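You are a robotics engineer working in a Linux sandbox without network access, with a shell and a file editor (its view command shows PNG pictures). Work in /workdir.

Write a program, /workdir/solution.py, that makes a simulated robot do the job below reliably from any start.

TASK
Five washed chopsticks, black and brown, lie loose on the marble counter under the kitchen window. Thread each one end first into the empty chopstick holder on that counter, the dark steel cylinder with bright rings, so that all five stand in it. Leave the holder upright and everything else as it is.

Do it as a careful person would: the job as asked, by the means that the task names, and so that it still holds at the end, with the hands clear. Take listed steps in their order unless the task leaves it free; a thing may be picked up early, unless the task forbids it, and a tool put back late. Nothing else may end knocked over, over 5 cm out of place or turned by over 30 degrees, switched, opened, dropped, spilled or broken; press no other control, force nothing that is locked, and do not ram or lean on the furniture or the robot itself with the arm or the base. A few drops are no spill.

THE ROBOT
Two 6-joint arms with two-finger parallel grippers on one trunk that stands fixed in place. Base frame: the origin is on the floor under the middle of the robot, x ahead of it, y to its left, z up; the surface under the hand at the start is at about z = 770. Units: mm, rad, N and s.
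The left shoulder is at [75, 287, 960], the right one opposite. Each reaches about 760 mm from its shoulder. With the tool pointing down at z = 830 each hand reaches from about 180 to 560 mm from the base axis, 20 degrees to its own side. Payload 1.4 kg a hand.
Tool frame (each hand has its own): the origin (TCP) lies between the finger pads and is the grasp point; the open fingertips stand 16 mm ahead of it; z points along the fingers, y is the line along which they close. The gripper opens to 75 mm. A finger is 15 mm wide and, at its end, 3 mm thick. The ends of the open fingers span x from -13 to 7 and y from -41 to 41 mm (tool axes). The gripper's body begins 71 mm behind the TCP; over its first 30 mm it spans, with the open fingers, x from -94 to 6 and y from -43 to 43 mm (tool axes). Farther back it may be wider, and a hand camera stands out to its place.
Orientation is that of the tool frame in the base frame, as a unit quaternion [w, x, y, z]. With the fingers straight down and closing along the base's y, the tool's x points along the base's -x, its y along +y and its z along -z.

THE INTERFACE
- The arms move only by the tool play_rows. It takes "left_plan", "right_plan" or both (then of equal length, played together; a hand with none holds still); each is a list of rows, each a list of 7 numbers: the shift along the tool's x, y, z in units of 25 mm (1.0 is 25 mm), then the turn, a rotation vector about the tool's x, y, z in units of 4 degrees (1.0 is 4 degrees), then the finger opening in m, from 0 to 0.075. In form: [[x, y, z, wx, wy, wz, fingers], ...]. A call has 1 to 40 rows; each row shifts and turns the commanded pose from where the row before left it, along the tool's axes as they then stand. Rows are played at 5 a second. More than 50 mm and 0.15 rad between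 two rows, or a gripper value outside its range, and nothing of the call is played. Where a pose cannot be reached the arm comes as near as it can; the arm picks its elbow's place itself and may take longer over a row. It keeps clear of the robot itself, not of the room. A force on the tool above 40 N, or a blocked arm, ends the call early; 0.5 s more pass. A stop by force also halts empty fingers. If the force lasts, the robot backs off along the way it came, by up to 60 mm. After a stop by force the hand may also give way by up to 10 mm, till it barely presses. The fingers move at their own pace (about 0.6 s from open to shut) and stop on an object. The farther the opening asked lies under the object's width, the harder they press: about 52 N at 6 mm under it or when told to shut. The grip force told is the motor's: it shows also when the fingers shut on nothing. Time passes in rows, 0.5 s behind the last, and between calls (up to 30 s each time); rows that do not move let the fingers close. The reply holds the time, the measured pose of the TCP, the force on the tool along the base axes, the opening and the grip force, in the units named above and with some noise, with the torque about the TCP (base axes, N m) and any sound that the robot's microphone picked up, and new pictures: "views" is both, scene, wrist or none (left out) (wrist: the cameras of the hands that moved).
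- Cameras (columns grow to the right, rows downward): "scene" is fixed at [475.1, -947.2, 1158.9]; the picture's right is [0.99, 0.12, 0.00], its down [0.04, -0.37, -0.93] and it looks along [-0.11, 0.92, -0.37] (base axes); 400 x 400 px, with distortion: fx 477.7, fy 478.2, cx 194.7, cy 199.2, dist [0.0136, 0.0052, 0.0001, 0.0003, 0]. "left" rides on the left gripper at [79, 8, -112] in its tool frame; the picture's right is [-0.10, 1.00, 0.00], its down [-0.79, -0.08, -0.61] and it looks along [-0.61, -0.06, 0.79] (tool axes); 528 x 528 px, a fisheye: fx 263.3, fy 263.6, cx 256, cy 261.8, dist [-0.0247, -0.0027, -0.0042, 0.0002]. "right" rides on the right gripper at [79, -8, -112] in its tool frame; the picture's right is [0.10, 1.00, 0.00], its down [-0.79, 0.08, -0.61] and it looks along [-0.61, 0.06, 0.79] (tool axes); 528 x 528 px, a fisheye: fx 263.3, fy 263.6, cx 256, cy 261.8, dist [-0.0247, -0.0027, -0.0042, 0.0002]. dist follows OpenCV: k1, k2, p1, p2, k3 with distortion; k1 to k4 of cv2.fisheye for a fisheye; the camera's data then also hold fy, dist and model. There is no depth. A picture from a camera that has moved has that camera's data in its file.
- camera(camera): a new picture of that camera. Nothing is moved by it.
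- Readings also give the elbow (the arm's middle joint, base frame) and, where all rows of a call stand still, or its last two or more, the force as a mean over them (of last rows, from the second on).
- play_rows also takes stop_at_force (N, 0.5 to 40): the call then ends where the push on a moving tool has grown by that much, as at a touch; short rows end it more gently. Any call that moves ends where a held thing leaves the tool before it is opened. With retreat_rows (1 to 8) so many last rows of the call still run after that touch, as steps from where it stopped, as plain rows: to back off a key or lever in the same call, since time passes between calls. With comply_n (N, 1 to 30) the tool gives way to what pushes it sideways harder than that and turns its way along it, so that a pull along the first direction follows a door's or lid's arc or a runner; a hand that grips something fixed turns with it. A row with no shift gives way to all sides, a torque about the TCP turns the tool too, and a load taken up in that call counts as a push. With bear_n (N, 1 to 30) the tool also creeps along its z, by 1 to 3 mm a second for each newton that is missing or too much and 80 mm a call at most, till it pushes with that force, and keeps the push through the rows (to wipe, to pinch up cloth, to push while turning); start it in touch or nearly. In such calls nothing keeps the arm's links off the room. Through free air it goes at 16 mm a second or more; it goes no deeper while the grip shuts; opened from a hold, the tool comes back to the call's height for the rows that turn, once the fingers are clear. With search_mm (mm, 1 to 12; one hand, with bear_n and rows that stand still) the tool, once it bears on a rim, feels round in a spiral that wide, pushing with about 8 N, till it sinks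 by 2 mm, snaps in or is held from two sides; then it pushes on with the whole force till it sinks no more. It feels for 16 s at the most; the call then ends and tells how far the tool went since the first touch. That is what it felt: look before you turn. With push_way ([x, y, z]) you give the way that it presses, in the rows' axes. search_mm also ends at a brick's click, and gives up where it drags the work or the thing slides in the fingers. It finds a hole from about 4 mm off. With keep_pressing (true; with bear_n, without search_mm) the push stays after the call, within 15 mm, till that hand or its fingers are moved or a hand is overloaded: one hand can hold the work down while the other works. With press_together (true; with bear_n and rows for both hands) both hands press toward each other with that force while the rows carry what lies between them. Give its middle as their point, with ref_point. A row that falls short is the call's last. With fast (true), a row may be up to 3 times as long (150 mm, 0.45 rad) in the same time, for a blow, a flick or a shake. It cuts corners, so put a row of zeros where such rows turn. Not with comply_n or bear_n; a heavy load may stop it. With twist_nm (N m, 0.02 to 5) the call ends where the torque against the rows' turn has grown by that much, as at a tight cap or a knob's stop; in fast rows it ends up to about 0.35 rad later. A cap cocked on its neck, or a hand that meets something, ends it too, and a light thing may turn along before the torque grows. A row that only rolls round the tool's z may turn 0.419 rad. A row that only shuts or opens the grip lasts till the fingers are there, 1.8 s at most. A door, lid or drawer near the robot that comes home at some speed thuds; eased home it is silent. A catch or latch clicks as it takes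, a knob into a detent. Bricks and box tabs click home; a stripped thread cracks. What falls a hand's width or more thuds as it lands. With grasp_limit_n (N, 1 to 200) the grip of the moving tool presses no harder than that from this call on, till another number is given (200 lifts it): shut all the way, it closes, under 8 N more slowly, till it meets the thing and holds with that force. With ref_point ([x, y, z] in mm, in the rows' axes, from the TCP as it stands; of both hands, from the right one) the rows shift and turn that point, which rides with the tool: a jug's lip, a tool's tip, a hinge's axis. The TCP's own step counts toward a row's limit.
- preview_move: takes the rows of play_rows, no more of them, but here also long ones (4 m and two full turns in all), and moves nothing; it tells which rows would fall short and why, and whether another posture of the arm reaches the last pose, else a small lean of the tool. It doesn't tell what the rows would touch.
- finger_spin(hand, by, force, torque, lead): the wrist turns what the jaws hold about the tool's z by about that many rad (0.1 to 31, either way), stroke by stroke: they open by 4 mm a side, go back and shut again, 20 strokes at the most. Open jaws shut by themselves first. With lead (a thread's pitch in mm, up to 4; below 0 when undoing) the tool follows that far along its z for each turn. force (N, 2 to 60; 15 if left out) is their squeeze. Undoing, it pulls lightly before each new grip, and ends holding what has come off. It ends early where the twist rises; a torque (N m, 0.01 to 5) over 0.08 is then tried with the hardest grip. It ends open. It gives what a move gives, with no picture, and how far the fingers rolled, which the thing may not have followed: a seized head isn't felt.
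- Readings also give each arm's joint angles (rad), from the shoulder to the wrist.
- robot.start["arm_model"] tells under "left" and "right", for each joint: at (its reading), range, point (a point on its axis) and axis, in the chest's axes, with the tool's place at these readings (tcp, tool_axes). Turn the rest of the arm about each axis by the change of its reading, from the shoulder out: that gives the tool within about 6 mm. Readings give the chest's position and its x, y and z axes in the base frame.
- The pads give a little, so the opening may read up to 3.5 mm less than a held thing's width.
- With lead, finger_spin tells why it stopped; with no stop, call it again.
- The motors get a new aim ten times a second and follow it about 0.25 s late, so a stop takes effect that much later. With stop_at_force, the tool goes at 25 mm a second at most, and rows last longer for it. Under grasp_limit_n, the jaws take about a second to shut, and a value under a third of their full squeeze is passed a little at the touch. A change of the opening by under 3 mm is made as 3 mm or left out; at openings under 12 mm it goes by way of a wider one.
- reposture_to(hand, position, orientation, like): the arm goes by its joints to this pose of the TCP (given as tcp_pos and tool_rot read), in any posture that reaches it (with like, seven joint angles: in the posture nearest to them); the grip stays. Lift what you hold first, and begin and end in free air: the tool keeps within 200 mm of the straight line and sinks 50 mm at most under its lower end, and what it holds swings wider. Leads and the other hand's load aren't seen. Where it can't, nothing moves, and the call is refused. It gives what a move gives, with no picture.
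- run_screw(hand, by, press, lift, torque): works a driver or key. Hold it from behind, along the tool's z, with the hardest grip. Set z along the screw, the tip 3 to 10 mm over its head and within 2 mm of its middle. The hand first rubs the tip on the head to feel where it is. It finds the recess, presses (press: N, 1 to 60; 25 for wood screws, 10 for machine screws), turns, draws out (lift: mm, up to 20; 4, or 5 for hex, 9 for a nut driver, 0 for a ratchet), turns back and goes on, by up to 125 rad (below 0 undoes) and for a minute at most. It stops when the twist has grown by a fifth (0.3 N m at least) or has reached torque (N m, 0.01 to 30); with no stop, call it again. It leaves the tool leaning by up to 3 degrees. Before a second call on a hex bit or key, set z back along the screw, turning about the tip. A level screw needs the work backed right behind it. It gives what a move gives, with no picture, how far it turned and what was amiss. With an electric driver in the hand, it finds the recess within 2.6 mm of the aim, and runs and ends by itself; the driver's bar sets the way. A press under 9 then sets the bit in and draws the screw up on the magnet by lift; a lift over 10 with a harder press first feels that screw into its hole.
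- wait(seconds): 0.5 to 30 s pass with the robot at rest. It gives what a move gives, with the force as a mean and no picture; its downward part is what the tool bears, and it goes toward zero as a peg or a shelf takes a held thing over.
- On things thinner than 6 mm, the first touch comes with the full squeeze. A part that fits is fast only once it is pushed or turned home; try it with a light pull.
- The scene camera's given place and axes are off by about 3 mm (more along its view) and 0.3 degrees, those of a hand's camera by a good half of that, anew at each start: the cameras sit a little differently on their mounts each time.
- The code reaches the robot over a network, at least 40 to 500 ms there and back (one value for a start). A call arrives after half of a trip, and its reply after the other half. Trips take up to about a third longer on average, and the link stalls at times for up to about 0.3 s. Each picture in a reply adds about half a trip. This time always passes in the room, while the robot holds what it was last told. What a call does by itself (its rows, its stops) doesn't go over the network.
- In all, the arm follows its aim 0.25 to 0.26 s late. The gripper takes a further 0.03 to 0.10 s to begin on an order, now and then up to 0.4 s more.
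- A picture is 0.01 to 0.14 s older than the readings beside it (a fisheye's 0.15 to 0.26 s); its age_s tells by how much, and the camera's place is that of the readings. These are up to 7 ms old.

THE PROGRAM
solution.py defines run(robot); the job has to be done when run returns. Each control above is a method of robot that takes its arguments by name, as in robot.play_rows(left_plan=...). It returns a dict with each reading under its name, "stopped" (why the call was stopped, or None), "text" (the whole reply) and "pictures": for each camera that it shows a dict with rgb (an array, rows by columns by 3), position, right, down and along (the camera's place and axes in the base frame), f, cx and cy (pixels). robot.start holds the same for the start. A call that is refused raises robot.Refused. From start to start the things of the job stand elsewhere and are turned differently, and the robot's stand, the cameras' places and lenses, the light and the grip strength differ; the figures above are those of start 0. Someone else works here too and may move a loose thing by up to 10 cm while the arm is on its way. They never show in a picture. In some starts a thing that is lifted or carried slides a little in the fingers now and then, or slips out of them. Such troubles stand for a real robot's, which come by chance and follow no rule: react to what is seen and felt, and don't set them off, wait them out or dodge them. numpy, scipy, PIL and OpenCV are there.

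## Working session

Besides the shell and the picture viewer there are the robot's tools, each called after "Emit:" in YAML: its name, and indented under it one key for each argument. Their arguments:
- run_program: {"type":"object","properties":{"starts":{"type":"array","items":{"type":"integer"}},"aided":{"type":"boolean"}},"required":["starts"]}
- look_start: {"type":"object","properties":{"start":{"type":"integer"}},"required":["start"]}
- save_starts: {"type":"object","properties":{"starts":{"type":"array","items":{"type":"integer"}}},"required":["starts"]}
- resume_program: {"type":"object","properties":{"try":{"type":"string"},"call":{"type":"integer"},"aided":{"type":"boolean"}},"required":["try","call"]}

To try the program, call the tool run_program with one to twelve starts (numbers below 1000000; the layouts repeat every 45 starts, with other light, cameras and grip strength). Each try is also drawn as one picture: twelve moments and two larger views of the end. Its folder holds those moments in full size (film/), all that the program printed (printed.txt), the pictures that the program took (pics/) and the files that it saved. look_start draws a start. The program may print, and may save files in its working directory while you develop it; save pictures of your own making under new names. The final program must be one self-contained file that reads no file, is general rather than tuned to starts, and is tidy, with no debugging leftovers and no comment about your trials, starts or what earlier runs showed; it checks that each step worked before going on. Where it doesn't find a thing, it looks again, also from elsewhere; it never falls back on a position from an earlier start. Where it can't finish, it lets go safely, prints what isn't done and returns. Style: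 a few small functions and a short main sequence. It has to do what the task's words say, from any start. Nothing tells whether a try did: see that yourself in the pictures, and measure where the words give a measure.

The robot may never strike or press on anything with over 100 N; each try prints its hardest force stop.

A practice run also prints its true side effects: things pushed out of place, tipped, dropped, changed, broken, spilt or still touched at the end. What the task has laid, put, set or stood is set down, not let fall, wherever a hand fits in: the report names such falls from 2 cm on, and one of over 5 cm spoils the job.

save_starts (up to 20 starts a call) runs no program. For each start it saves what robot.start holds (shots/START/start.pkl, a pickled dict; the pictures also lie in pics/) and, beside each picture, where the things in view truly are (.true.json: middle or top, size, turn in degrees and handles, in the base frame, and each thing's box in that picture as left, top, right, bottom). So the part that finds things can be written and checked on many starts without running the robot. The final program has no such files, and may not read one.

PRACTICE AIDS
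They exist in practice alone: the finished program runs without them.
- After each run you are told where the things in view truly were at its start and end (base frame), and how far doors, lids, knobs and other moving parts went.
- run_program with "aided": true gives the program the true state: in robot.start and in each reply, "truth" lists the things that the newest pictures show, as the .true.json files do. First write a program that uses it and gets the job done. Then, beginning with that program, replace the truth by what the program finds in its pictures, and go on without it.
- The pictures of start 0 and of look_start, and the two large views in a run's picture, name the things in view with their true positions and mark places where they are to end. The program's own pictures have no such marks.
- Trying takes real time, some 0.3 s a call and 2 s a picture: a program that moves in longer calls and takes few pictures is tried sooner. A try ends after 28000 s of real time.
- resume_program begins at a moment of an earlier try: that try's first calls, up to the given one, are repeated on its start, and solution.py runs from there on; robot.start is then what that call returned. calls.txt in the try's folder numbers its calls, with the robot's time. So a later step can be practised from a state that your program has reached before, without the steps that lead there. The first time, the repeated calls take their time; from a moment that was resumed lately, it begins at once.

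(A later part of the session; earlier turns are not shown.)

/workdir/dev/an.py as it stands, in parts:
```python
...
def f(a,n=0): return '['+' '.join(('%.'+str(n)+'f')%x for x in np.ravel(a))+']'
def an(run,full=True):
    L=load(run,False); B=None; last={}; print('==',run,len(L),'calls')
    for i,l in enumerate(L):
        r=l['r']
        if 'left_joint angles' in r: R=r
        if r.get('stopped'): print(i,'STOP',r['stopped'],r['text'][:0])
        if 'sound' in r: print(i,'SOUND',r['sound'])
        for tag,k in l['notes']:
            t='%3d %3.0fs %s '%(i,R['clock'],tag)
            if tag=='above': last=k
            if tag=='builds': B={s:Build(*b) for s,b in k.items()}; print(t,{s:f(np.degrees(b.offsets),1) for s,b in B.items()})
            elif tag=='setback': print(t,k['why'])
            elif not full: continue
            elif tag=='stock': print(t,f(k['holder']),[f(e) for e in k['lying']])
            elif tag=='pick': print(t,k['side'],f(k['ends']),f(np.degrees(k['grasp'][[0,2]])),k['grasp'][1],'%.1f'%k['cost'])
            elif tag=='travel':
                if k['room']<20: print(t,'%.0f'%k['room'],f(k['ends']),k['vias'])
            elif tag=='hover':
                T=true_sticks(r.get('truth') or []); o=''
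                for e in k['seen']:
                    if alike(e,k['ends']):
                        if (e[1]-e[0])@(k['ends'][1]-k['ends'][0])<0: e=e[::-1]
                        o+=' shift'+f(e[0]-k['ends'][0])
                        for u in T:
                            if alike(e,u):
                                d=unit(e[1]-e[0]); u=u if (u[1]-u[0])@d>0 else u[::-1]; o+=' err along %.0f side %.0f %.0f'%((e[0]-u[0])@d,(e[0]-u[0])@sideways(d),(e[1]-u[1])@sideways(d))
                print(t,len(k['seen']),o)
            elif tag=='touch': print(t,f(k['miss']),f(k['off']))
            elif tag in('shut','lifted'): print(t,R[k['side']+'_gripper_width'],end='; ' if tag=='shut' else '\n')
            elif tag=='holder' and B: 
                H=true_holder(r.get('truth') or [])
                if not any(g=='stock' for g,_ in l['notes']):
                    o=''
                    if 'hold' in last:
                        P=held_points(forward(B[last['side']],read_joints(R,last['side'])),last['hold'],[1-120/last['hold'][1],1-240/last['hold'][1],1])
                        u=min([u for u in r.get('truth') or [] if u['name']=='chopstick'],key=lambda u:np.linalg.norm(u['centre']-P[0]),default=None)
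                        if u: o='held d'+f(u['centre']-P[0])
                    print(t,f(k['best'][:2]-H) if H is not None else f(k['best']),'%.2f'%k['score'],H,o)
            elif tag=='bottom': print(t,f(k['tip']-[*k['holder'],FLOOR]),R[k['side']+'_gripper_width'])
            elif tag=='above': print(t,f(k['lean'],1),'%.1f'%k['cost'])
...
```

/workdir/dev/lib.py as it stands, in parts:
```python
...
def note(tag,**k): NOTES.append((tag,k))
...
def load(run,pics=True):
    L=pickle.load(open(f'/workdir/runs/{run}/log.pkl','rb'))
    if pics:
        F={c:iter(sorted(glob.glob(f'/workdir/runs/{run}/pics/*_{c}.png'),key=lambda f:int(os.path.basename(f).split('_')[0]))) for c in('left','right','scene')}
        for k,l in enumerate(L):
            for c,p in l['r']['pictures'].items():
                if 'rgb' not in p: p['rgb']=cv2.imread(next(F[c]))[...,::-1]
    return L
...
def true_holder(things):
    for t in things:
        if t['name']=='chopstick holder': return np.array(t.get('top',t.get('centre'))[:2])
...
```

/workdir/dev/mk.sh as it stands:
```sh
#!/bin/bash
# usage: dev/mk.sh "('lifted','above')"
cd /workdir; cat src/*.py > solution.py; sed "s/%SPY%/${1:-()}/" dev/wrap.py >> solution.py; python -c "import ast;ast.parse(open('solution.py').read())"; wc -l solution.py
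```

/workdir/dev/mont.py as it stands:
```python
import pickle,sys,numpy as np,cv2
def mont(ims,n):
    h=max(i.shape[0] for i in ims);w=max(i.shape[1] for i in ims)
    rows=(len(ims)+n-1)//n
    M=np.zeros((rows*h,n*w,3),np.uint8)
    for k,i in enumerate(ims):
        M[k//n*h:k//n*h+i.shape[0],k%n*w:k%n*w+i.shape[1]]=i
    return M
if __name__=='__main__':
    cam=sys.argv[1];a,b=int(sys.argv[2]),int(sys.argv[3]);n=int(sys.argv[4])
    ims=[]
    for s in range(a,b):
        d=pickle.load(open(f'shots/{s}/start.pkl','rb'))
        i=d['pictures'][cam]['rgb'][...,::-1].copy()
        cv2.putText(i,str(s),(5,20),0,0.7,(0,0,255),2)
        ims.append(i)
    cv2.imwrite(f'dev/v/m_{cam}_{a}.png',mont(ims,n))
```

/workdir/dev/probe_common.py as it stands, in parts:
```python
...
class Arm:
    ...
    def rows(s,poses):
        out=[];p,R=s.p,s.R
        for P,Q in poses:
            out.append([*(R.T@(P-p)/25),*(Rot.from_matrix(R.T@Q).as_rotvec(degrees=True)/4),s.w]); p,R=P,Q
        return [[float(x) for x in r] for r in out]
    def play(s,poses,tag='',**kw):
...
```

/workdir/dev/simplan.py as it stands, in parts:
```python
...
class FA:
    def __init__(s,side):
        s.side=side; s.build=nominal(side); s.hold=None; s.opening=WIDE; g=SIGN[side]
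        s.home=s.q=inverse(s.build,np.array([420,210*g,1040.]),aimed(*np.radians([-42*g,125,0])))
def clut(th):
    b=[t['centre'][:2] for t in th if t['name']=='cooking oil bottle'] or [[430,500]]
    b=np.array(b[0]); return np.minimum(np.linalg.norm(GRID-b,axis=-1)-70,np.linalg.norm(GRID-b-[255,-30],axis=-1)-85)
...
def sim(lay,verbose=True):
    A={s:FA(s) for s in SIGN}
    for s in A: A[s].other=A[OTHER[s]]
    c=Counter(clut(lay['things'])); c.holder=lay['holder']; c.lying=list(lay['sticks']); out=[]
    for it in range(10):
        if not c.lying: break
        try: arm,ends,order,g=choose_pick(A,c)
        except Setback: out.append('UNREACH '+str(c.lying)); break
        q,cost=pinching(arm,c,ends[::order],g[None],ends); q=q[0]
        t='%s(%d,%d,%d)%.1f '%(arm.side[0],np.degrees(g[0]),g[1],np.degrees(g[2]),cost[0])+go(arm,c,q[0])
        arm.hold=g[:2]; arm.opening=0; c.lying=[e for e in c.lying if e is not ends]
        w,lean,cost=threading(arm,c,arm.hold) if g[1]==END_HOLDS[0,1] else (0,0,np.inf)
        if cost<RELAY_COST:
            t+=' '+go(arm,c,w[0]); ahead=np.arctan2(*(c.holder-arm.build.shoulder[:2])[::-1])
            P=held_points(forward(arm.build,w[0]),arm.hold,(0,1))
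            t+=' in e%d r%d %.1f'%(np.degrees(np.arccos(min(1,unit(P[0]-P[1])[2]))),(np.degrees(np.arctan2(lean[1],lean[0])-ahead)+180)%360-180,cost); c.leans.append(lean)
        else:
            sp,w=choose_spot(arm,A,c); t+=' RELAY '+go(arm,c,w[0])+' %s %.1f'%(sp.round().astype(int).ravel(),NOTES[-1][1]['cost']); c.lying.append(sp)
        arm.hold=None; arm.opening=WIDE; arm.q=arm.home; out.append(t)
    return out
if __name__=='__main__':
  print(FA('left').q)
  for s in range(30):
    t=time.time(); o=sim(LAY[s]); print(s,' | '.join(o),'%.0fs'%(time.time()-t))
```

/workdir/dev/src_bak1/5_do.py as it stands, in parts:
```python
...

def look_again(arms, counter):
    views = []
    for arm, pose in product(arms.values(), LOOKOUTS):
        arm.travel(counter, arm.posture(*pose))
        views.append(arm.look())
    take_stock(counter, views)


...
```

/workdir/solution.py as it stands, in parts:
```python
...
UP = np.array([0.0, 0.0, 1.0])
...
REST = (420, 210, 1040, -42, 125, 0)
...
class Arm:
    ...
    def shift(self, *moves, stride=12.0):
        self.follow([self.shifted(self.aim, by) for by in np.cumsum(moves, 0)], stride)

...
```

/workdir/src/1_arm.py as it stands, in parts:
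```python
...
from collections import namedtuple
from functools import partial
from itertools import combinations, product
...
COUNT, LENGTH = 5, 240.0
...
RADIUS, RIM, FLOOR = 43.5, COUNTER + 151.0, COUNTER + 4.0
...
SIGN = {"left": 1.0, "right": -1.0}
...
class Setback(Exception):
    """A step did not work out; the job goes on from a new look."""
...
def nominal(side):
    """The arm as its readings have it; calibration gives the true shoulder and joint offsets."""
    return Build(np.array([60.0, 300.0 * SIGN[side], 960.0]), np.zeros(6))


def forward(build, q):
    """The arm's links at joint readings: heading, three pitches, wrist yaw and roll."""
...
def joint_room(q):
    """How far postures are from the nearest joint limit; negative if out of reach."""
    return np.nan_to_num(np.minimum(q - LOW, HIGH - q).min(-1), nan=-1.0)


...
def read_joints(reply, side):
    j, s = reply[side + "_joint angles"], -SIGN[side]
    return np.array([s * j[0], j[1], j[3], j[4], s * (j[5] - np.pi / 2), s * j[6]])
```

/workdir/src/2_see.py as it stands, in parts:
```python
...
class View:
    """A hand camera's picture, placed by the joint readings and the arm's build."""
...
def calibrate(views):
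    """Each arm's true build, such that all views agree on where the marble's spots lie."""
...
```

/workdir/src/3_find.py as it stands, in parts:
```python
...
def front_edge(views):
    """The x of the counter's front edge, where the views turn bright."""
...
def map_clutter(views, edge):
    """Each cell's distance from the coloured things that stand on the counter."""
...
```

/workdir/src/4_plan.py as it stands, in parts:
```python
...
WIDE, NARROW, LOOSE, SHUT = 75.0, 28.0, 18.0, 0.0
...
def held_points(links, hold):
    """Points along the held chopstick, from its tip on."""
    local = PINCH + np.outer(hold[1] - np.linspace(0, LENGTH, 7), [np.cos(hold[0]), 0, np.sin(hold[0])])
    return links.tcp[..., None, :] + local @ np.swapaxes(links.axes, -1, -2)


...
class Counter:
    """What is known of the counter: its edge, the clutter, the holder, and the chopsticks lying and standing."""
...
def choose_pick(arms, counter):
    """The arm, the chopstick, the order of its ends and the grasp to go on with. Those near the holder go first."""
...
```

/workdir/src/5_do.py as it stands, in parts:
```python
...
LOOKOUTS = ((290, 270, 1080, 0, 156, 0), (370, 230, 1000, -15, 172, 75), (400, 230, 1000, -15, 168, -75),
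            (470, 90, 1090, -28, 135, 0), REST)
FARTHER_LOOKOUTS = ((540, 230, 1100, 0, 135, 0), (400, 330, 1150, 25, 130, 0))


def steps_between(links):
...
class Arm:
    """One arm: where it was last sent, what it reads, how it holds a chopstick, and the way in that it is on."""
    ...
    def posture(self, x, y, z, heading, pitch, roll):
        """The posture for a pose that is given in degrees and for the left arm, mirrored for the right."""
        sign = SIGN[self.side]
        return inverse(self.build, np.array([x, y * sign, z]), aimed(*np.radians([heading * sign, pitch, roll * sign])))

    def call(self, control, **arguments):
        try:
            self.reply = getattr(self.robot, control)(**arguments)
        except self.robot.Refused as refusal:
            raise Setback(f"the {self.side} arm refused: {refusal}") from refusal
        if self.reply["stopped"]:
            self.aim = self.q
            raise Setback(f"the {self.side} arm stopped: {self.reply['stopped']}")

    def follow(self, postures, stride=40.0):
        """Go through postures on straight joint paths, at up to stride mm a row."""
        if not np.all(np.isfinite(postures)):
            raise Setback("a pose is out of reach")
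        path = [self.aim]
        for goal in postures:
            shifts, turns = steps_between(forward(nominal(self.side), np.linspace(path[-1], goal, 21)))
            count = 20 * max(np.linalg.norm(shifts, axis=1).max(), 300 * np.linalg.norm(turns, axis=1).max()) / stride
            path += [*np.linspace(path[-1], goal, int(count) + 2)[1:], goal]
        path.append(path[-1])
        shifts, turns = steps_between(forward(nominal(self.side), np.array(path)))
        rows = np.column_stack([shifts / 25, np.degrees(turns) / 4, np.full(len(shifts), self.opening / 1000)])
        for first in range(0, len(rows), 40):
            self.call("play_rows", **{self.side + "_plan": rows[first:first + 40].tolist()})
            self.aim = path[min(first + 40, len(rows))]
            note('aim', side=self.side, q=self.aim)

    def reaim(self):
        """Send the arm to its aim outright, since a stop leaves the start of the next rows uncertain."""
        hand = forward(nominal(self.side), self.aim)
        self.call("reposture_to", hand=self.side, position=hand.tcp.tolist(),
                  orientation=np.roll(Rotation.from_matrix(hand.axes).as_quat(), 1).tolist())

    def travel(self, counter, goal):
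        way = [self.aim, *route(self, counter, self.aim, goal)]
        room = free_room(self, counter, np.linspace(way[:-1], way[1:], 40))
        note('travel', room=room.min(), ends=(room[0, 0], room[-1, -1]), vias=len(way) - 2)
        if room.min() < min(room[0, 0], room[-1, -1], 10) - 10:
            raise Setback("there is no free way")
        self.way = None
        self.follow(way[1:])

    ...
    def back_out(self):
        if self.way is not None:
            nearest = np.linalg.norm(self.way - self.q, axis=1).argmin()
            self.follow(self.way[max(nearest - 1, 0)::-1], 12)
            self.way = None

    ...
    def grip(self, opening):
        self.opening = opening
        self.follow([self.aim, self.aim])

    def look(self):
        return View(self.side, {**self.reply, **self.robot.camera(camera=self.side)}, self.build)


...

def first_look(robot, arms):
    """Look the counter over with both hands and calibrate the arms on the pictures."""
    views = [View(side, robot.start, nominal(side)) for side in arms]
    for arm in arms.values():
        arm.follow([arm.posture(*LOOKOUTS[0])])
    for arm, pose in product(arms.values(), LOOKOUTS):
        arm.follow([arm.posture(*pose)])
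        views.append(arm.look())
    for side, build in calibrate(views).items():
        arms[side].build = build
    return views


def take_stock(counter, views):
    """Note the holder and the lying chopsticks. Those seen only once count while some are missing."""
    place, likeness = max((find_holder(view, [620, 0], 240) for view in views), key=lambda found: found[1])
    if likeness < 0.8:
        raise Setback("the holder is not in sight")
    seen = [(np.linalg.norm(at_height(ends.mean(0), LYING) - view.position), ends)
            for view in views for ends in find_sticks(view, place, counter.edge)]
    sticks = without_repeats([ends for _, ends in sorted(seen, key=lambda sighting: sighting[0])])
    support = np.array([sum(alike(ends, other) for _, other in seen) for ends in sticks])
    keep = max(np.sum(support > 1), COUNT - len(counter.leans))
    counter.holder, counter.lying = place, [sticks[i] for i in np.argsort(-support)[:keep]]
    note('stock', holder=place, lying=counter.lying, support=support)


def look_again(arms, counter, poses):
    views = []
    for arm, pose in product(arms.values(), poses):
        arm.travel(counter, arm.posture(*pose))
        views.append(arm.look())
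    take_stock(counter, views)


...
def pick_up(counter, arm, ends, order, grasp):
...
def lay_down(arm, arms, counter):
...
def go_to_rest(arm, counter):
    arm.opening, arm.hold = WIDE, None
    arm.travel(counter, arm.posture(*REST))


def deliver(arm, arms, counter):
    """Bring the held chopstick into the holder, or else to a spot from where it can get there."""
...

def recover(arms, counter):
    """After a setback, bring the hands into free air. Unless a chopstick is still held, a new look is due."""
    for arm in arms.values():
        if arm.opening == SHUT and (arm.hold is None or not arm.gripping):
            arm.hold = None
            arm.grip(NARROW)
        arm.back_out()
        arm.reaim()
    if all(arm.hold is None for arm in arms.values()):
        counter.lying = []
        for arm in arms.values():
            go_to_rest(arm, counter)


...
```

```bash
cd /workdir && python - <<'E'
s=open('src/5_do.py').read()
def rep(a,b):
    global s
    assert s.count(a)==1,a
    s=s.replace(a,b)
a=s.index('    def call(self'); b=s.index('    def follow(')
s=s[:a]+'''    def play(self, rows):
        try:
            self.reply = self.robot.play_rows(**{self.side + "_plan": rows.tolist()})
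        except self.robot.Refused as refusal:
            raise Setback(f"the {self.side} arm refused: {refusal}") from refusal
        if self.reply["stopped"]:
            reason, self.aim = self.reply["stopped"], self.q
            self.aim_at_reading()
            raise Setback(f"the {self.side} arm stopped: {reason}")

    def aim_at_reading(self):
        """Command the pose that the arm has got to, so that the next rows start from a known one."""
        position, orientation, joints = (list(self.reply[self.side + key]) for key in ("_tcp_pos", "_tool_rot", "_joint angles"))
        with suppress(self.robot.Refused):
            self.reply = self.robot.reposture_to(hand=self.side, position=position, orientation=orientation, like=joints)

'''+s[b:]
rep('''            self.call("play_rows", **{self.side + "_plan": rows[first:first + 40].tolist()})''','''            self.play(rows[first:first + 40])''')
a=s.index('    def reaim(self'); b=s.index('    def travel(')
s=s[:a]+s[b:]
a=s.index('def first_look'); b=s.index('def take_stock')
s=s[:a]+'''def first_look(robot, arms):
    """Look the counter over with both hands, calibrate the arms on the pictures, and note what is there."""
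    views = [View(side, robot.start, nominal(side)) for side in arms]
    for arm, pose in [*product(arms.values(), LOOKOUTS[:1]), *product(arms.values(), LOOKOUTS[1:])]:
        with suppress(Setback):
            arm.follow([arm.posture(*pose)])
        views.append(arm.look())
    for side, build in calibrate(views).items():
        arms[side].build = build
    edge = front_edge(views)
    counter = Counter(edge, map_clutter(views, edge))
    with suppress(Setback):
        take_stock(counter, views)
    return counter


'''+s[b:]
rep('''def look_again(arms, counter, poses):
    views = []
    for arm, pose in product(arms.values(), poses):''','''def look_again(arms, counter):
    """Take stock anew; while chopsticks are missing, from farther places too."""
    views = []
    for arm, pose in product(arms.values(), FARTHER_LOOKOUTS * (len(counter.leans) < COUNT) + LOOKOUTS):''')
a=s.index('def recover')
s=s[:a]+'''def withdraw(arm, counter):
    """After a setback, bring the hand into free air. Unless it still holds a chopstick, a new look is due."""
    if arm.hold is not None and not arm.gripping:
        if np.linalg.norm(held_points(arm.links, arm.hold)[0, :2] - counter.holder) < RADIUS:
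            counter.leans.append(np.zeros(2))
        arm.hold = None
    if arm.hold is None and arm.opening == SHUT:
        arm.grip(NARROW)
    arm.back_out()
    if arm.hold is None:
        go_to_rest(arm, counter)


def recover(arms, counter):
    for arm in arms.values():
        for _ in range(3):
            with suppress(Setback):
                withdraw(arm, counter)
                break
    if not carrier(arms):
        counter.lying = []


def carrier(arms):
    return next((arm for arm in arms.values() if arm.hold is not None), None)


def work(arms, counter):
    """Go on until a look finds no chopstick lying, or the tries are used up."""
    for _ in range(MOST_STEPS):
        try:
            if carrier(arms):
                deliver(carrier(arms), arms, counter)
            elif counter.lying:
                pick_up(counter, *choose_pick(arms, counter))
            else:
                look_again(arms, counter)
                if not counter.lying:
                    return True
        except Setback as setback:
            print("Setback:", setback)
            note('setback', why=str(setback))
            recover(arms, counter)
    return False


def run(robot):
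    arms = {side: Arm(robot, side) for side in SIGN}
    counter = first_look(robot, arms)
    cleared = work(arms, counter)
    if carrier(arms):
        with suppress(Setback):
            lay_down(carrier(arms), arms, counter)
        recover(arms, counter)
    if cleared and len(counter.leans) >= COUNT:
        print("Done: all chopsticks stand in the holder.")
    else:
        print(f"Not done: {len(counter.leans)} of {COUNT} chopsticks are known to stand in the holder.")
'''
rep("FARTHER_LOOKOUTS = ((540, 230, 1100, 0, 135, 0), (400, 330, 1150, 25, 130, 0))\n","FARTHER_LOOKOUTS = ((540, 230, 1100, 0, 135, 0), (400, 330, 1150, 25, 130, 0))\nMOST_STEPS = 44\n")
open('src/5_do.py','w').write(s)
s=open('src/1_arm.py').read()
rep("from functools","from contextlib import suppress\nfrom functools")
open('src/1_arm.py','w').write(s)
s=open('dev/simplan.py').read()
rep("s.opening=WIDE; g","s.opening=WIDE; s.failed=[]; g")
rep("c=Counter(clut(lay['things']))","c=Counter(317 if [t['centre'][0] for t in lay['things'] if t['name']=='cooking oil bottle'][:1]==[480] else 267,clut(lay['things']))")
rep("P=held_points(forward(arm.build,w[0]),arm.hold,(0,1))","P=held_points(forward(arm.build,w[0]),arm.hold)[[-1,0]]")
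rep("for s in range(30):","for s in map(int,sys.argv[1:]):")
rep("print(FA('left').q)","a=FA('left'); print([joint_room(Arm.posture(a,*p)).round(2) for p in FARTHER_LOOKOUTS+LOOKOUTS])")
open('dev/simplan.py','w').write(s)
E
(python dev/simplan.py $(seq 0 14) > /tmp/a.txt &  python dev/simplan.py $(seq 15 29) > /tmp/b.txt; wait); cat /tmp/a.txt /tmp/b.txt | sed -E 's/ [0-9]:[0-9]{2,3}\/[0-9]+//g'
```

```text
[np.float64(0.56), np.float64(0.52), np.float64(0.19), np.float64(0.28), np.float64(0.34), np.float64(0.69), np.float64(1.0)]
0 r(25,218,0)0.0 in e12 r0 0.4 | l(5,218,0)0.0 in e0 r0 0.7 | l(25,218,0)0.0 in e12 r-20 0.6 | r(25,218,0)0.0 in e12 r20 0.6 | l(5,218,-24)3.4 in e0 r20 0.9 1s
1 r(14,218,0)0.1 in e12 r0 0.8 | l(14,218,0)0.0 in e12 r0 0.8 | l(14,218,0)0.0 in e12 r-20 0.9 | r(14,218,0)0.0 in e12 r20 0.9 | l(-5,75,0)0.0 RELAY [ 520 -124  400   84] 1.2 | r(14,218,0)0.0 in e12 r-20 1.0 1s
2 l(5,218,0)0.0 in e11 r-20 1.2 | l(5,218,-16)2.7 in e11 r20 1.2 | l(5,218,-16)1.5 in e11 r0 1.5 | r(5,218,-8)0.4 in e24 r-119 3.7 | r(14,218,0)0.0 in e24 r140 4.2 1s
3 l(5,218,8)2.0 in e0 r0 0.7 | l(14,218,0)0.0 in e0 r-20 0.5 | l(14,218,0)0.2 in e0 r20 0.5 | r(14,218,0)0.0 in e12 r20 0.8 | r(25,218,-16)4.8 in e12 r80 1.4 2s
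4 r(5,218,0)0.0 in e0 r0 0.7 | r(5,218,0)0.0 in e0 r-20 0.9 | l(5,218,0)0.0 in e12 r0 1.1 | l(5,218,0)0.0 in e12 r-20 1.3 | l(-5,35,0)0.0 RELAY [ 520 -204  400    4] 1.2 | r(5,218,0)0.0 in e0 r20 0.9 1s
5 l(14,218,0)0.1 in e12 r-79 1.7 | l(5,218,-8)0.4 in e12 r60 1.7 | r(5,218,0)0.0 in e24 r140 4.5 | r(5,218,-8)0.4 in e24 r-140 5.2 | l(-20,35,0)0.0 RELAY [ 479 -138  521   98] 2.9 | l(5,218,0)0.0 in e12 r80 2.4 1s
6 r(5,218,0)0.0 in e0 r0 0.7 | r(5,218,0)0.0 in e0 r20 0.9 | l(5,218,0)0.0 in e12 r0 1.1 | l(14,218,0)0.0 in e12 r-40 1.3 | l(-5,35,0)0.0 RELAY [ 520 -204  400    4] 1.5 | r(5,218,0)0.0 in e0 r-20 1.0 1s
7 l(14,218,0)0.0 in e0 r0 0.3 | r(25,218,0)0.0 in e12 r0 0.4 | l(14,218,0)0.0 in e0 r-20 0.5 | r(25,218,0)0.0 in e12 r20 0.6 | l(-5,120,0)0.0 RELAY [592 297 408 143] 1.0 | l(14,218,0)0.0 in e0 r20 0.6 1s
8 l(14,218,0)0.0 in e0 r0 0.3 | r(25,218,0)0.0 in e12 r20 0.6 | r(25,218,0)0.0 in e12 r-20 0.6 | l(14,218,0)0.7 in e0 r-20 0.5 | l(-5,35,0)0.0 RELAY [552 297 368 143] 1.1 | l(14,218,0)0.0 in e0 r20 0.6 1s
9 l(5,218,-8)0.4 in e12 r-40 1.4 | r(5,218,0)0.0 in e12 r20 1.2 | r(5,218,-8)0.4 in e12 r-20 1.2 | l(5,218,0)0.0 in e12 r-40 1.7 | l(-5,120,0)0.0 RELAY [512 297 328 143] 1.9 | l(5,218,0)0.0 in e12 r40 1.7 1s
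10 l(25,218,0)0.0 in e12 r-40 0.7 | l(5,218,0)0.0 in e0 r0 0.7 | r(5,218,0)0.0 in e12 r0 1.1 | r(5,218,0)0.0 in e12 r20 1.3 | l(25,218,-24)3.5 in e12 r-40 1.0 1s
11 r(25,218,0)0.1 in e12 r-40 0.7 | l(14,218,0)0.0 in e0 r-20 0.4 | l(14,218,0)0.0 in e0 r0 0.6 | r(25,218,0)0.0 in e12 r40 0.7 | l(-5,120,0)0.0 RELAY [441 -98 399 138] 1.1 | r(5,218,0)0.0 in e0 r0 0.7 1s
12 r(5,218,0)0.0 in e11 r-40 1.4 | r(5,218,-8)0.4 in e11 r40 1.4 | l(5,218,0)0.0 in e12 r-60 1.7 | l(14,218,8)2.5 in e12 r-80 1.9 | l(-20,75,0)0.1 RELAY [ 592 -177  408  -23] 2.1 | r(14,218,0)0.0 in e11 r80 1.7 1s
13 l(25,218,0)0.0 in e12 r-40 0.7 | l(25,218,0)0.0 in e12 r40 0.7 | r(5,218,0)0.0 in e12 r20 1.2 | r(5,218,0)0.0 in e12 r20 1.5 | l(-5,35,0)0.0 RELAY [592 257 408 103] 1.2 | l(5,218,0)0.0 in e0 r0 0.7 2s
14 r(14,218,0)0.0 in e12 r0 0.8 | l(25,218,-16)1.6 in e11 r-40 0.7 | l(5,218,0)0.0 in e0 r0 0.7 | r(14,218,0)0.0 in e12 r20 0.9 | l(5,218,0)0.7 in e0 r20 0.9 1s
[np.float64(0.56), np.float64(0.52), np.float64(0.19), np.float64(0.28), np.float64(0.34), np.float64(0.69), np.float64(1.0)]
15 l(5,218,0)0.0 in e12 r-60 1.7 | l(5,218,0)0.0 in e12 r60 1.7 | l(5,218,24)3.4 in e12 r60 2.0 | r(5,218,-8)0.4 in e24 r-140 4.5 | r(-5,120,0)0.0 RELAY [ 480   44  360 -164] 2.2 | l(14,218,0)0.0 in e12 r80 2.0 1s
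16 r(14,218,0)0.0 in e12 r0 0.8 | l(25,218,0)0.0 in e12 r0 0.4 | l(25,218,0)0.1 in e12 r-20 0.6 | r(14,218,0)0.0 in e12 r20 0.9 | l(-5,120,0)0.0 RELAY [399 -98 441 138] 0.9 | l(25,218,0)0.0 in e12 r20 0.6 2s
17 r(5,218,0)0.0 in e0 r0 0.7 | r(5,218,0)0.0 in e0 r-20 0.9 | l(14,218,0)0.0 in e12 r-40 1.0 | l(5,218,0)0.0 in e12 r0 1.1 | l(-20,75,0)0.0 RELAY [ 592 -177  408  -23] 1.1 | r(5,218,0)0.0 in e0 r20 0.9 1s
18 l(5,218,8)0.4 in e11 r-60 1.7 | l(5,218,0)0.0 in e11 r60 1.7 | r(5,218,0)0.0 in e12 r80 2.1 | l(14,218,-8)0.4 in e11 r-79 1.9 | r(5,218,-8)0.4 in e12 r80 2.4 1s
19 r(5,218,0)0.0 in e0 r0 0.7 | r(5,218,0)0.0 in e0 r-20 0.9 | l(5,218,0)0.0 in e12 r0 1.1 | l(5,218,0)0.0 in e12 r-20 1.3 | l(-5,35,8)0.4 RELAY [ 520 -204  400    4] 1.4 | r(5,218,0)0.0 in e0 r20 0.9 1s
20 r(14,218,0)0.0 in e12 r0 0.8 | r(14,218,0)0.0 in e12 r20 0.9 | r(14,218,0)0.0 in e12 r-20 0.9 | l(14,218,0)0.0 in e12 r-20 1.0 | l(-5,75,0)0.0 RELAY [592 257 408 103] 1.5 | l(14,218,0)0.0 in e12 r-40 1.1 1s
21 l(5,218,0)0.0 in e12 r-40 1.4 | l(5,218,0)0.0 in e12 r40 1.4 | r(5,218,0)0.0 in e12 r80 2.1 | r(5,218,-8)0.4 in e12 r80 2.4 | l(-5,35,0)0.0 RELAY [ 439 -178  481   58] 2.3 | l(14,218,0)0.0 in e11 r-80 1.7 1s
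22 r(5,218,0)0.0 in e0 r0 0.7 | r(25,218,0)0.0 in e12 r-40 0.7 | l(5,218,0)0.0 in e12 r-40 1.4 | l(5,218,0)0.0 in e12 r40 1.6 | l(5,218,-24)4.9 in e12 r-40 1.7 1s
23 r(14,218,0)0.3 in e11 r0 0.8 | l(14,218,0)0.0 in e12 r-40 1.0 | l(5,218,0)0.0 in e12 r0 1.1 | r(5,218,8)0.4 in e12 r20 1.3 | l(-5,120,0)0.0 RELAY [481 -98 439 138] 1.3 | r(14,218,0)0.0 in e11 r-20 1.1 1s
24 r(5,218,0)0.0 in e0 r0 0.7 | l(14,218,0)0.0 in e12 r0 0.8 | r(5,218,0)0.0 in e0 r-20 0.9 | l(14,218,0)0.4 in e12 r-20 0.9 | l(-5,75,8)0.7 RELAY [592 217 408  63] 1.2 | l(25,218,0)0.0 in e12 r-60 1.0 1s
25 r(14,218,0)0.0 in e12 r-40 1.1 | l(25,218,0)0.4 in e12 r-20 0.5 | l(25,218,0)0.0 in e12 r40 0.7 | r(14,218,0)0.0 in e12 r40 1.1 | l(-5,120,0)0.2 RELAY [441 -18 399 218] 1.1 | l(25,218,0)0.0 in e12 r0 0.7 2s
26 l(5,218,0)0.3 in e12 r-80 2.1 | l(5,218,-8)0.4 in e12 r80 2.1 | l(5,218,24)3.4 in e12 r-80 2.4 | r(5,218,-8)0.4 in e24 r120 3.7 | r(14,218,-16)1.5 in e24 r140 4.6 1s
27 r(14,218,0)0.0 in e12 r0 0.8 | l(25,218,0)0.0 in e12 r0 0.4 | l(25,218,0)0.0 in e12 r-20 0.6 | r(14,218,0)0.0 in e12 r20 0.9 | l(-5,120,8)0.4 RELAY [560 284 440  76] 0.9 | l(25,218,0)0.0 in e12 r20 0.6 1s
28 l(5,218,0)0.0 in e0 r0 0.7 | r(5,218,0)0.4 in e12 r60 1.7 | r(14,218,0)0.0 in e12 r-79 1.8 | l(5,218,-16)2.9 in e0 r-20 1.2 | l(-5,120,16)1.5 RELAY [521 338 479 102] 1.2 | l(25,218,0)0.0 in e11 r-60 1.0 1s
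29 l(14,218,0)0.0 in e12 r0 0.8 | r(14,218,0)0.0 in e12 r0 0.8 | l(14,218,0)0.0 in e12 r-20 0.9 | r(14,218,0)0.0 in e12 r20 0.9 | l(14,218,0)0.0 in e12 r20 1.0 1s
```

```bash
cd /workdir && cat src/*.py > solution.py && cat >> solution.py <<'E'

def note(*a,**k): pass
def run(robot):
    np.set_printoptions(suppress=True,precision=1,linewidth=200)
    for side in SIGN:
        arm=Arm(robot,side)
        def show(t):
            a,b=forward(nominal(side),arm.aim),forward(nominal(side),arm.q)
            print(side,t,arm.reply['clock'],b.tcp-a.tcp,np.degrees(arm.q-arm.aim),b.tcp-arm.reply[side+'_tcp_pos'])
        arm.follow([arm.posture(*LOOKOUTS[0])]); show('l0')
        arm.follow([arm.posture(*REST)]); show('rest')
        arm.follow([arm.posture(*LOOKOUTS[1])]); show('l1')
        arm.aim=arm.q; arm.aim_at_reading(); show('reaim'); print(arm.reply['text'][:300])
        arm.follow([arm.posture(*REST)]); show('rest')
        arm.follow([arm.posture(*LOOKOUTS[1])]); show('l1')
        arm.opening=NARROW
        arm.follow([arm.posture(330,-10,840,-30,170,0)]); show('low')
        try:
            arm.shift(-150*UP,stride=10)
        except Setback as e: print(e)
        show('pressed'); print(arm.reply['text'][:600])
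        arm.shift(80*UP); show('up')
        arm.follow([arm.posture(*REST)]); show('rest')
E
```

```text
(no output)
```

Emit:
run_program:
  starts: [0]
  aided: true

```text
start 0: the program ran to its end; ended at 53 s after 21 calls; force stops 1, the hardest at 42 N; side effects: none; picture: runs/010_start0/film.png
truly, at the start (base frame, mm): chopstick middle [303.0, 241.0, 773.0], turned 89.0 degrees; chopstick holder top [569.0, -10.0, 773.0], turned 0.0 degrees; chopstick middle [392.0, 131.0, 773.0], turned -95.0 degrees; chopstick middle [462.0, 223.0, 773.0], turned -89.0 degrees; chopstick middle [388.0, -382.0, 773.0], turned 91.0 degrees; chopstick middle [477.0, -202.0, 773.0], turned -85.0 degrees; chopstick holder middle [569.0, -10.0, 845.0], turned 0.0 degrees; cooking oil bottle middle [430.0, 450.0, 920.0], turned -59.0 degrees
truly, at the end (base frame, mm): chopstick middle [303.0, 241.0, 773.0], turned 89.0 degrees; chopstick holder top [569.0, -10.0, 773.0], turned 0.0 degrees; chopstick middle [392.0, 131.0, 773.0], turned -95.0 degrees; chopstick middle [462.0, 223.0, 773.0], turned -89.0 degrees; chopstick middle [388.0, -382.0, 773.0], turned 91.0 degrees; chopstick middle [477.0, -202.0, 773.0], turned -85.0 degrees; plastic ladle middle [673.0, 387.0, 939.0], turned -1.0 degrees; bottle brush middle [655.0, 421.0, 931.0], turned -1.0 degrees; chopstick holder middle [569.0, -10.0, 845.0], turned 0.0 degrees; cooking oil bottle middle [430.0, 450.0, 920.0], turned -59.0 degrees; food cover middle [370.0, 621.0, 1303.0], turned 180.0 degrees
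.9
left_gripper_force: 0.0
left_joint angles: [0.791, 0.574, 0.0, 1.56, 0.841, 1.611, 0.183]
left_elbow: [175.0, 183.9, 1181.9]
left hand out of reach, approached as far as the arm can: row 1 (row 1: the arm would meet the other arm; short by 7.0 mm and 0.0 rad)
right_tcp_pos: [298.0, -150.5, 965.2]
right_tool_rot: [-0.002, 0.001, 1.0, -0.001]
right_force: [-0.1, -1.2, -1.0]
right_moment: [0.14, -0.08, -0.09]
right_grippe
left up 21.2 [  9.   20.6 155.3] [  2.4 -11.8 -17.7  30.6   0.7   7.5] [ 0.2 -0.2 -0.2]
left rest 24.3 [ 26.7   3.7 166.4] [  1.6  22.8 -66.1  46.5   3.6   6.1] [-0.3 -0.2  0.2]
right l0 26.3 [-0.3  0.6 -3.9] [-0.   0.   0.8 -0.4 -0.1  0.3] [ 0.   0.4 -0.2]
right rest 28.9 [-0.4  2.2  2. ] [ 0.7 -0.4  0.  -0.2  0.8  0.4] [-0.1  0.2  0.6]
right l1 32.2 [-1.2  0.1 -0.8] [-0.2 -0.3  0.4 -0.3 -0.5  0.5] [-0.1 -0.3  0.3]
right reaim 33.0 [-0.1  0.3 -0.1] [ 0.   0.   0.   0.  -0.1  0. ] [-0.2  0.1  0.2]
clock: 33.0
left_tcp_pos: [447.0, 214.0, 1206.2]
left_tool_rot: [0.421, 0.354, 0.817, -0.173]
left_force: [1.0, 0.1, 1.1]
left_moment: [0.02, 0.04, 0.02]
left_gripper_width: 27.9
left_gripper_force: 0.0
left_joint angles: [0.028, 0.211, 0.0, 0.84, 1.309, 0.97, -0.538]
left_elbow: [135.0, 298.0, 1218
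right rest 36.3 [1.3 0.6 0.3] [ 0.3  0.7 -1.1  1.   0.3 -0.4] [-0.1  0.2  0.8]
right l1 39.6 [-2.   0.4 -1.6] [-0.1 -0.6  0.9 -0.6 -0.5  0.1] [-0.1  0.2 -0.2]
right low 42.4 [-1.6 -2.7  4. ] [-0.2 -1.   0.7  0.2 -0.3 -0.2] [-0.3 -0.1 -0.4]
the right arm stopped: stopped in row 17 (right hand): the force on the tool passed its limit at 42 N (the readings are from after the stop); the commanded pose is now the measured one
right pressed 47.2 [-0.3 -1.6  0.4] [-0.1 -0.1  0.1  0.2  0.   0. ] [-0.1 -0.5 -0.2]
clock: 47.2
left_tcp_pos: [446.9, 213.9, 1206.0]
left_tool_rot: [0.421, 0.354, 0.817, -0.172]
left_force: [-0.7, 0.2, -0.1]
left_moment: [0.01, -0.01, 0.0]
left_gripper_width: 27.9
left_gripper_force: 0.0
left_joint angles: [0.028, 0.211, 0.0, 0.841, 1.309, 0.97, -0.538]
left_elbow: [135.0, 298.0, 1218.0]
right_tcp_pos: [327.5, 6.7, 788.4]
right_tool_rot: [0.066, -0.259, 0.964, 0.011]
right_force: [2.1, 4.4, 1.0]
right_moment: [0.01, 0.02, 0.0]
right_gripper_width: 28.2
right_gripper_force: 0.0
right_joint angles: [0.841, 0.742, 0.0, 1.576, 0.702, 1.623, 0.314]
right_elbow: [192.1, -151.8, 115
right up 49.6 [-2.2 -2.6 -6.9] [-0.   0.4  1.  -0.6  0.  -0.1] [0.1 0.4 0.2]
right rest 52.5 [-0.7 -1.3  3.2] [-0.3  0.  -0.9  1.2 -0.1  0.2] [-0.2  0.2  0.8]
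```

```bash
cd /workdir && grep -v -E '^(left|right)_' runs/010_start0/printed.txt | cut -c1-330; cat runs/010_start0/calls.txt | cut -c1-200; cat > /tmp/t.py <<'E'
exec(open('/workdir/dev/lib.py').read())
for run in sorted(os.listdir('runs')):
    if run[:3] in('008','009'):
        L=load(run,False); m=[]
        for i,l in enumerate(L):
            t=l['r'].get('text','')
            for line in t.split('\n'):
                if line and not line.startswith(('left_','right_','clock','chest')) and l['name']=='play_rows': print(run,i,line[:200])
            for tag,k in l['notes']:
                if tag=='aim':
                    a,b=forward(nominal(k['side']),k['q']),forward(nominal(k['side']),read_joints(l['r'],k['side']))
                    m.append((np.linalg.norm(a.tcp-b.tcp),np.degrees(Rotation.from_matrix(a.axes.T@b.axes).magnitude())))
        print(run,np.percentile(m,[50,90,100],axis=0).T.round(1).tolist(), list(L[5]['r'].keys())[-6:])
E
python /tmp/t.py | head -60
```

```text
left l0 2.2 [-2.3 -2.2  2.8] [-0.3 -0.1 -0.7  0.8  0.4 -0.2] [ 0.1 -0.4  0.1]
left rest 4.9 [-1.2 -0.3  4.1] [-0.1 -0.4 -0.6  0.7 -0.3 -0.2] [-0.2  0.2 -0. ]
left l1 8.1 [-0.1  0.3  0.2] [ 0.2 -0.3  0.2 -0.3  0.2 -0.3] [ 0.2 -0.   0. ]
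left reaim 9.0 [ 0.   0.3 -0.1] [0.1 0.  0.  0.  0.1 0. ] [ 0.1  0.  -0.2]
clock: 9.0
left rest 12.2 [ 0.4 -2.1 -1.5] [-0.5  0.5 -0.5  0.5 -0.6 -0.2] [ 0.1 -0.2  0. ]
left l1 15.5 [-1.4  1.1  0. ] [ 0.4 -0.4  0.3 -0.   0.5 -0.1] [-0.2  0.   0.1]
left low 17.9 [ 9.4 25.6 17.6] [ 3.  -3.6  1.7  2.   0.8  7.6] [-0.2  0.3 -0.3]
left pressed 18.8 [ 10.1  24.9 167.4] [  3.  -21.6  -5.1  26.7   0.8   7.6] [-0.1  0.1 -0.1]
clock: 18.8
left hand out of reach, approached as far as the arm can: row 1 (row 1: the arm would meet the other arm; short by 7.0 mm and 0.0 rad)
left up 21.2 [  9.   20.6 155.3] [  2.4 -11.8 -17.7  30.6   0.7   7.5] [ 0.2 -0.2 -0.2]
left rest 24.3 [ 26.7   3.7 166.4] [  1.6  22.8 -66.1  46.5   3.6   6.1] [-0.3 -0.2  0.2]
right l0 26.3 [-0.3  0.6 -3.9] [-0.   0.   0.8 -0.4 -0.1  0.3] [ 0.   0.4 -0.2]
right rest 28.9 [-0.4  2.2  2. ] [ 0.7 -0.4  0.  -0.2  0.8  0.4] [-0.1  0.2  0.6]
right l1 32.2 [-1.2  0.1 -0.8] [-0.2 -0.3  0.4 -0.3 -0.5  0.5] [-0.1 -0.3  0.3]
right reaim 33.0 [-0.1  0.3 -0.1] [ 0.   0.   0.   0.  -0.1  0. ] [-0.2  0.1  0.2]
clock: 33.0
right rest 36.3 [1.3 0.6 0.3] [ 0.3  0.7 -1.1  1.   0.3 -0.4] [-0.1  0.2  0.8]
right l1 39.6 [-2.   0.4 -1.6] [-0.1 -0.6  0.9 -0.6 -0.5  0.1] [-0.1  0.2 -0.2]
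right low 42.4 [-1.6 -2.7  4. ] [-0.2 -1.   0.7  0.2 -0.3 -0.2] [-0.3 -0.1 -0.4]
the right arm stopped: stopped in row 17 (right hand): the force on the tool passed its limit at 42 N (the readings are from after the stop); the commanded pose is now the measured one
right pressed 47.2 [-0.3 -1.6  0.4] [-0.1 -0.1  0.1  0.2  0.   0. ] [-0.1 -0.5 -0.2]
clock: 47.2
right up 49.6 [-2.2 -2.6 -6.9] [-0.   0.4  1.  -0.6  0.  -0.1] [0.1 0.4 0.2]
right rest 52.5 [-0.7 -1.3  3.2] [-0.3  0.  -0.9  1.2 -0.1  0.2] [-0.2  0.2  0.8]
1 2.2 s play_rows
2 4.9 s play_rows
3 8.1 s play_rows
4 9.0 s reposture_to
5 12.2 s play_rows
6 15.5 s play_rows
7 17.9 s play_rows
8 18.8 s play_rows
9 21.2 s play_rows
10 24.3 s play_rows
11 26.3 s play_rows
12 28.9 s play_rows
13 32.2 s play_rows
14 33.0 s reposture_to
15 36.3 s play_rows
16 39.6 s play_rows
17 42.4 s play_rows
18 46.3 s play_rows
19 47.2 s reposture_to
20 49.6 s play_rows
21 52.5 s play_rows
008_start0 1 left joints allow a turn about the tool's z of: [2.443, -2.094]
008_start0 2 right joints allow a turn about the tool's z of: [2.094, -2.443]
008_start0 3 left joints allow a turn about the tool's z of: [2.443, -2.094]
008_start0 5 left joints allow a turn about the tool's z of: [0.698, -3.491]
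008_start0 7 left joints allow a turn about the tool's z of: [3.316, -0.873]
008_start0 9 left joints allow a turn about the tool's z of: [2.094, -2.094]
008_start0 11 left joints allow a turn about the tool's z of: [1.571, -2.618]
008_start0 13 right joints allow a turn about the tool's z of: [2.094, -2.443]
008_start0 15 right joints allow a turn about the tool's z of: [3.491, -0.698]
008_start0 17 right joints allow a turn about the tool's z of: [0.873, -3.316]
008_start0 19 right joints allow a turn about the tool's z of: [2.094, -2.094]
008_start0 21 right joints allow a turn about the tool's z of: [2.618, -1.571]
008_start0 23 right joints allow a turn about the tool's z of: [0.873, -3.316]
008_start0 25 right joints allow a turn about the tool's z of: [0.873, -3.316]
008_start0 26 right joints allow a turn about the tool's z of: [0.698, -3.316]
008_start0 27 right joints allow a turn about the tool's z of: [0.698, -3.316]
008_start0 28 right joints allow a turn about the tool's z of: [0.698, -3.316]
008_start0 29 right joints allow a turn about the tool's z of: [0.698, -3.316]
008_start0 30 right joints allow a turn about the tool's z of: [0.698, -3.316]
008_start0 31 right joints allow a turn about the tool's z of: [0.873, -3.316]
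008_start0 33 right joints allow a turn about the tool's z of: [2.094, -1.92]
008_start0 36 right joints allow a turn about the tool's z of: [1.92, -1.92]
008_start0 38 right joints allow a turn about the tool's z of: [2.094, -2.094]
008_start0 39 right joints allow a turn about the tool's z of: [2.094, -2.094]
008_start0 40 right joints allow a turn about the tool's z of: [2.094, -2.094]
008_start0 41 right joints allow a turn about the tool's z of: [2.094, -2.094]
008_start0 42 right joints allow a turn about the tool's z of: [2.094, -2.094]
008_start0 43 right joints allow a turn about the tool's z of: [2.094, -2.094]
008_start0 45 right joints allow a turn about the tool's z of: [2.094, -2.094]
008_start0 46 right joints allow a turn about the tool's z of: [2.094, -2.094]
008_start0 48 right joints allow a turn about the tool's z of: [2.618, -1.571]
008_start0 49 left joints allow a turn about the tool's z of: [1.047, -3.142]
008_start0 51 left joints allow a turn about the tool's z of: [1.047, -3.142]
008_start0 52 left joints allow a turn about the tool's z of: [1.047, -3.142]
008_start0 53 left joints allow a turn about the tool's z of: [1.047, -3.142]
008_start0 54 left joints allow a turn about the tool's z of: [1.047, -3.142]
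008_start0 55 left joints allow a turn about the tool's z of: [1.047, -3.142]
008_start0 56 left joints allow a turn about the tool's z of: [1.047, -3.142]
008_start0 57 left joints allow a turn about the tool's z of: [1.047, -3.142]
008_start0 59 left joints allow a turn about the tool's z of: [2.094, -1.92]
008_start0 62 left joints allow a turn about the tool's z of: [2.094, -1.92]
008_start0 64 left joints allow a turn about the tool's z of: [2.094, -1.92]
008_start0 65 left joints allow a turn about the tool's z of: [2.094, -1.92]
008_start0 66 left joints allow a turn about the tool's z of: [2.094, -1.92]
008_start0 67 left joints allow a turn about the tool's z of: [2.094, -1.92]
008_start0 68 left joints allow a turn about the tool's z of: [2.094, -1.92]
008_start0 69 left joints allow a turn about the tool's z of: [2.094, -1.92]
008_start0 70 left joints allow a turn about the tool's z of: [2.094, -1.92]
008_start0 72 left joints allow a turn about the tool's z of: [2.094, -1.92]
008_start0 73 left joints allow a turn about the tool's z of: [2.094, -1.92]
008_start0 75 left joints allow a turn about the tool's z of: [1.571, -2.618]
008_start0 76 left joints allow a turn about the tool's z of: [1.396, -2.793]
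008_start0 78 left joints allow a turn about the tool's z of: [1.396, -2.793]
008_start0 79 left joints allow a turn about the tool's z of: [1.396, -2.793]
008_start0 80 left joints allow a turn about the tool's z of: [1.396, -2.793]
008_start0 81 left joints allow a turn about the tool's z of: [1.396, -2.793]
008_start0 82 left joints allow a turn about the tool's z of: [1.396, -2.793]
008_start0 83 left joints allow a turn about the tool's z of: [1.396, -2.793]
008_start0 84 left joints allow a turn about the tool's z of: [1.396, -2.793]
008_start0 86 left joints allow a turn about the tool's z of: [2.094, -1.92]Traceback (most recent call last):
  File "/tmp/t.py", line 8, in <module>
    if line and not line.startswith(('left_','right_','clock','chest')) and l['name']=='play_rows': print(run,i,line[:200])
                                                                                                    ~~~~~^^^^^^^^^^^^^^^^^^
BrokenPipeError: [Errno 32] Broken pipe
```

```bash
cd /workdir && python /tmp/t.py | grep -v 'joints allow' | cut -c1-260 | head -50
```

```text
009_start2 27 the left forearm leant on something, up to 11 N
009_start2 28 the left forearm leant on something, up to 11 N
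009_start2 30 the left forearm leant on something, up to 10 N
009_start2 31 the left forearm leant on something, up to 9 N
009_start2 56 the left forearm leant on something, up to 4 N
009_start2 57 the left forearm leant on something, up to 10 N
009_start2 58 the left forearm leant on something, up to 10 N
009_start2 60 the left forearm leant on something, up to 8 N
009_start2 61 the left forearm leant on something, up to 8 N
```

```bash
cd /workdir && python /tmp/t.py | grep -E '^\S+ \[\[' | cut -c1-90; python - <<'E'
exec(open('/workdir/dev/lib.py').read())
L=load('009_start2',False); print(L[27]['r'].keys()); print(L[27]['r']['text'])
E
sed -n 1,60p runs/010_start0/printed.txt | grep -n -A3 -B3 'out of reach' | head
```

```text
008_start0 [[4.3, 9.5, 14.7], [0.6, 0.8, 1.6]] ['right_elbow', "left joints allow a turn a
008_start1 [[5.5, 12.1, 19.3], [0.6, 0.9, 2.3]] ['right_elbow', "left joints allow a turn 
009_start2 [[4.7, 14.4, 62.3], [0.7, 1.0, 9.9]] ['right_elbow', "left joints allow a turn 
009_start3 [[5.9, 11.2, 19.2], [0.5, 1.0, 3.1]] ['right_elbow', "left joints allow a turn 
009_start4 [[6.7, 13.1, 20.8], [0.6, 1.0, 2.0]] ['right_elbow', "left joints allow a turn 
009_start5 [[5.0, 12.9, 23.0], [0.6, 1.0, 2.6]] ['right_elbow', "left joints allow a turn 
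009_start6 [[5.5, 11.5, 19.1], [0.6, 1.1, 1.7]] ['right_elbow', "left joints allow a turn 
009_start7 [[4.9, 10.4, 15.5], [0.5, 0.9, 2.8]] ['right_elbow', "left joints allow a turn 
009_start8 [[4.6, 12.1, 20.6], [0.6, 1.0, 2.3]] ['right_elbow', "left joints allow a turn 
009_start9 [[5.3, 11.2, 22.3], [0.6, 1.0, 2.6]] ['right_elbow', "left joints allow a turn 
dict_keys(['stopped', 'text', 'clock', 'left_tcp_pos', 'left_tool_rot', 'left_force', 'left_mean force', 'left_moment', 'left_gripper_width', 'left_gripper_force', 'left_joint angles', 'left_elbow', 'right_tcp_pos', 'right_tool_rot', 'right_force', 'right_mean force', 'right_moment', 'right_gripper_width', 'right_gripper_force', 'right_joint angles', 'right_elbow', "left joints allow a turn about the tool's z of", 'the left forearm leant on something, up to 11 N', 'chest position', 'chest axes', 'truth', 'pictures'])
clock: 69.2
left_tcp_pos: [618.5, 398.4, 816.3]
left_tool_rot: [0.11, -0.685, 0.71, -0.118]
left_force: [5.2, 1.3, 5.6]
left_mean force: [6.34, 1.76, 6.05]
left_moment: [0.28, -0.77, 0.12]
left_gripper_width: 27.9
left_gripper_force: 0.0
left_joint angles: [-0.279, 1.101, 0.0, 0.848, 0.883, 1.468, 1.272]
left_elbow: [306.0, 370.0, 1078.9]
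right_tcp_pos: [419.7, -209.9, 1037.4]
right_tool_rot: [0.425, -0.315, 0.833, 0.164]
right_force: [1.0, 0.8, 0.6]
right_mean force: [2.23, 0.52, 1.37]
right_moment: [-0.02, 0.04, -0.07]
right_gripper_width: 75.0
right_gripper_force: 0.1
right_joint angles: [0.061, -0.18, 0.0, 1.988, 0.506, 1.044, -0.426]
right_elbow: [33.1, -302.1, 1220.0]
left joints allow a turn about the tool's z of: [0.873, -0.698]
the left forearm leant on something, up to 11 N
chest position: [-0.2, -0.0, 960.0]
chest axes: [[1.0, 0.0, 0.0002], [0.0, 1.0, 0.0002], [-0.0002, -0.0002, 1.0]]
24-left_gripper_force: 0.0
25-left_joint angles: [0.791, 0.574, 0.0, 1.56, 0.841, 1.611, 0.183]
26-left_elbow: [175.0, 183.9, 1181.9]
27:left hand out of reach, approached as far as the arm can: row 1 (row 1: the arm would meet the other arm; short by 7.0 mm and 0.0 rad)
28-right_tcp_pos: [298.0, -150.5, 965.2]
29-right_tool_rot: [-0.002, 0.001, 1.0, -0.001]
30-right_force: [-0.1, -1.2, -1.0]
```

```bash
cd /workdir && python - <<'E'
s=open('src/5_do.py').read()
def rep(a,b):
    global s
    assert s.count(a)==1,a
    s=s.replace(a,b)
rep('''        if self.reply["stopped"]:
            reason, self.aim = self.reply["stopped"], self.q
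            self.aim_at_reading()
            raise Setback(f"the {self.side} arm stopped: {reason}")
''','''        troubles = [line for line in self.reply["text"].splitlines() if "out of reach" in line or "leant on" in line]
        trouble = self.reply["stopped"] or "; ".join(troubles)
        if trouble:
            self.aim_at_reading()
            raise Setback(trouble)
''')
rep('''        position, orientation, joints =''','''        self.aim = self.q
        position, orientation, joints =''')
open('src/5_do.py','w').write(s)
s=open('dev/an.py').read()
rep("H=true_holder(r.get('truth') or [])\n","H=true_holder(r.get('truth') or [])\n")
rep("[f(e) for e in k['lying']])","[f(e) for e in k['lying']],k.get('support'))")
rep("        if 'sound' in r: print(i,'SOUND',r['sound'])","""        for line in r.get('text','').split('\\n'):
            if line and l['name']!='camera' and not line.startswith(('left_','right_','clock','chest')) and 'joints allow' not in line: print(i,'TEXT',line[:200])""")
open('dev/an.py','w').write(s)
E
dev/mk.sh "('setback',)"
```

```text
982 solution.py
```

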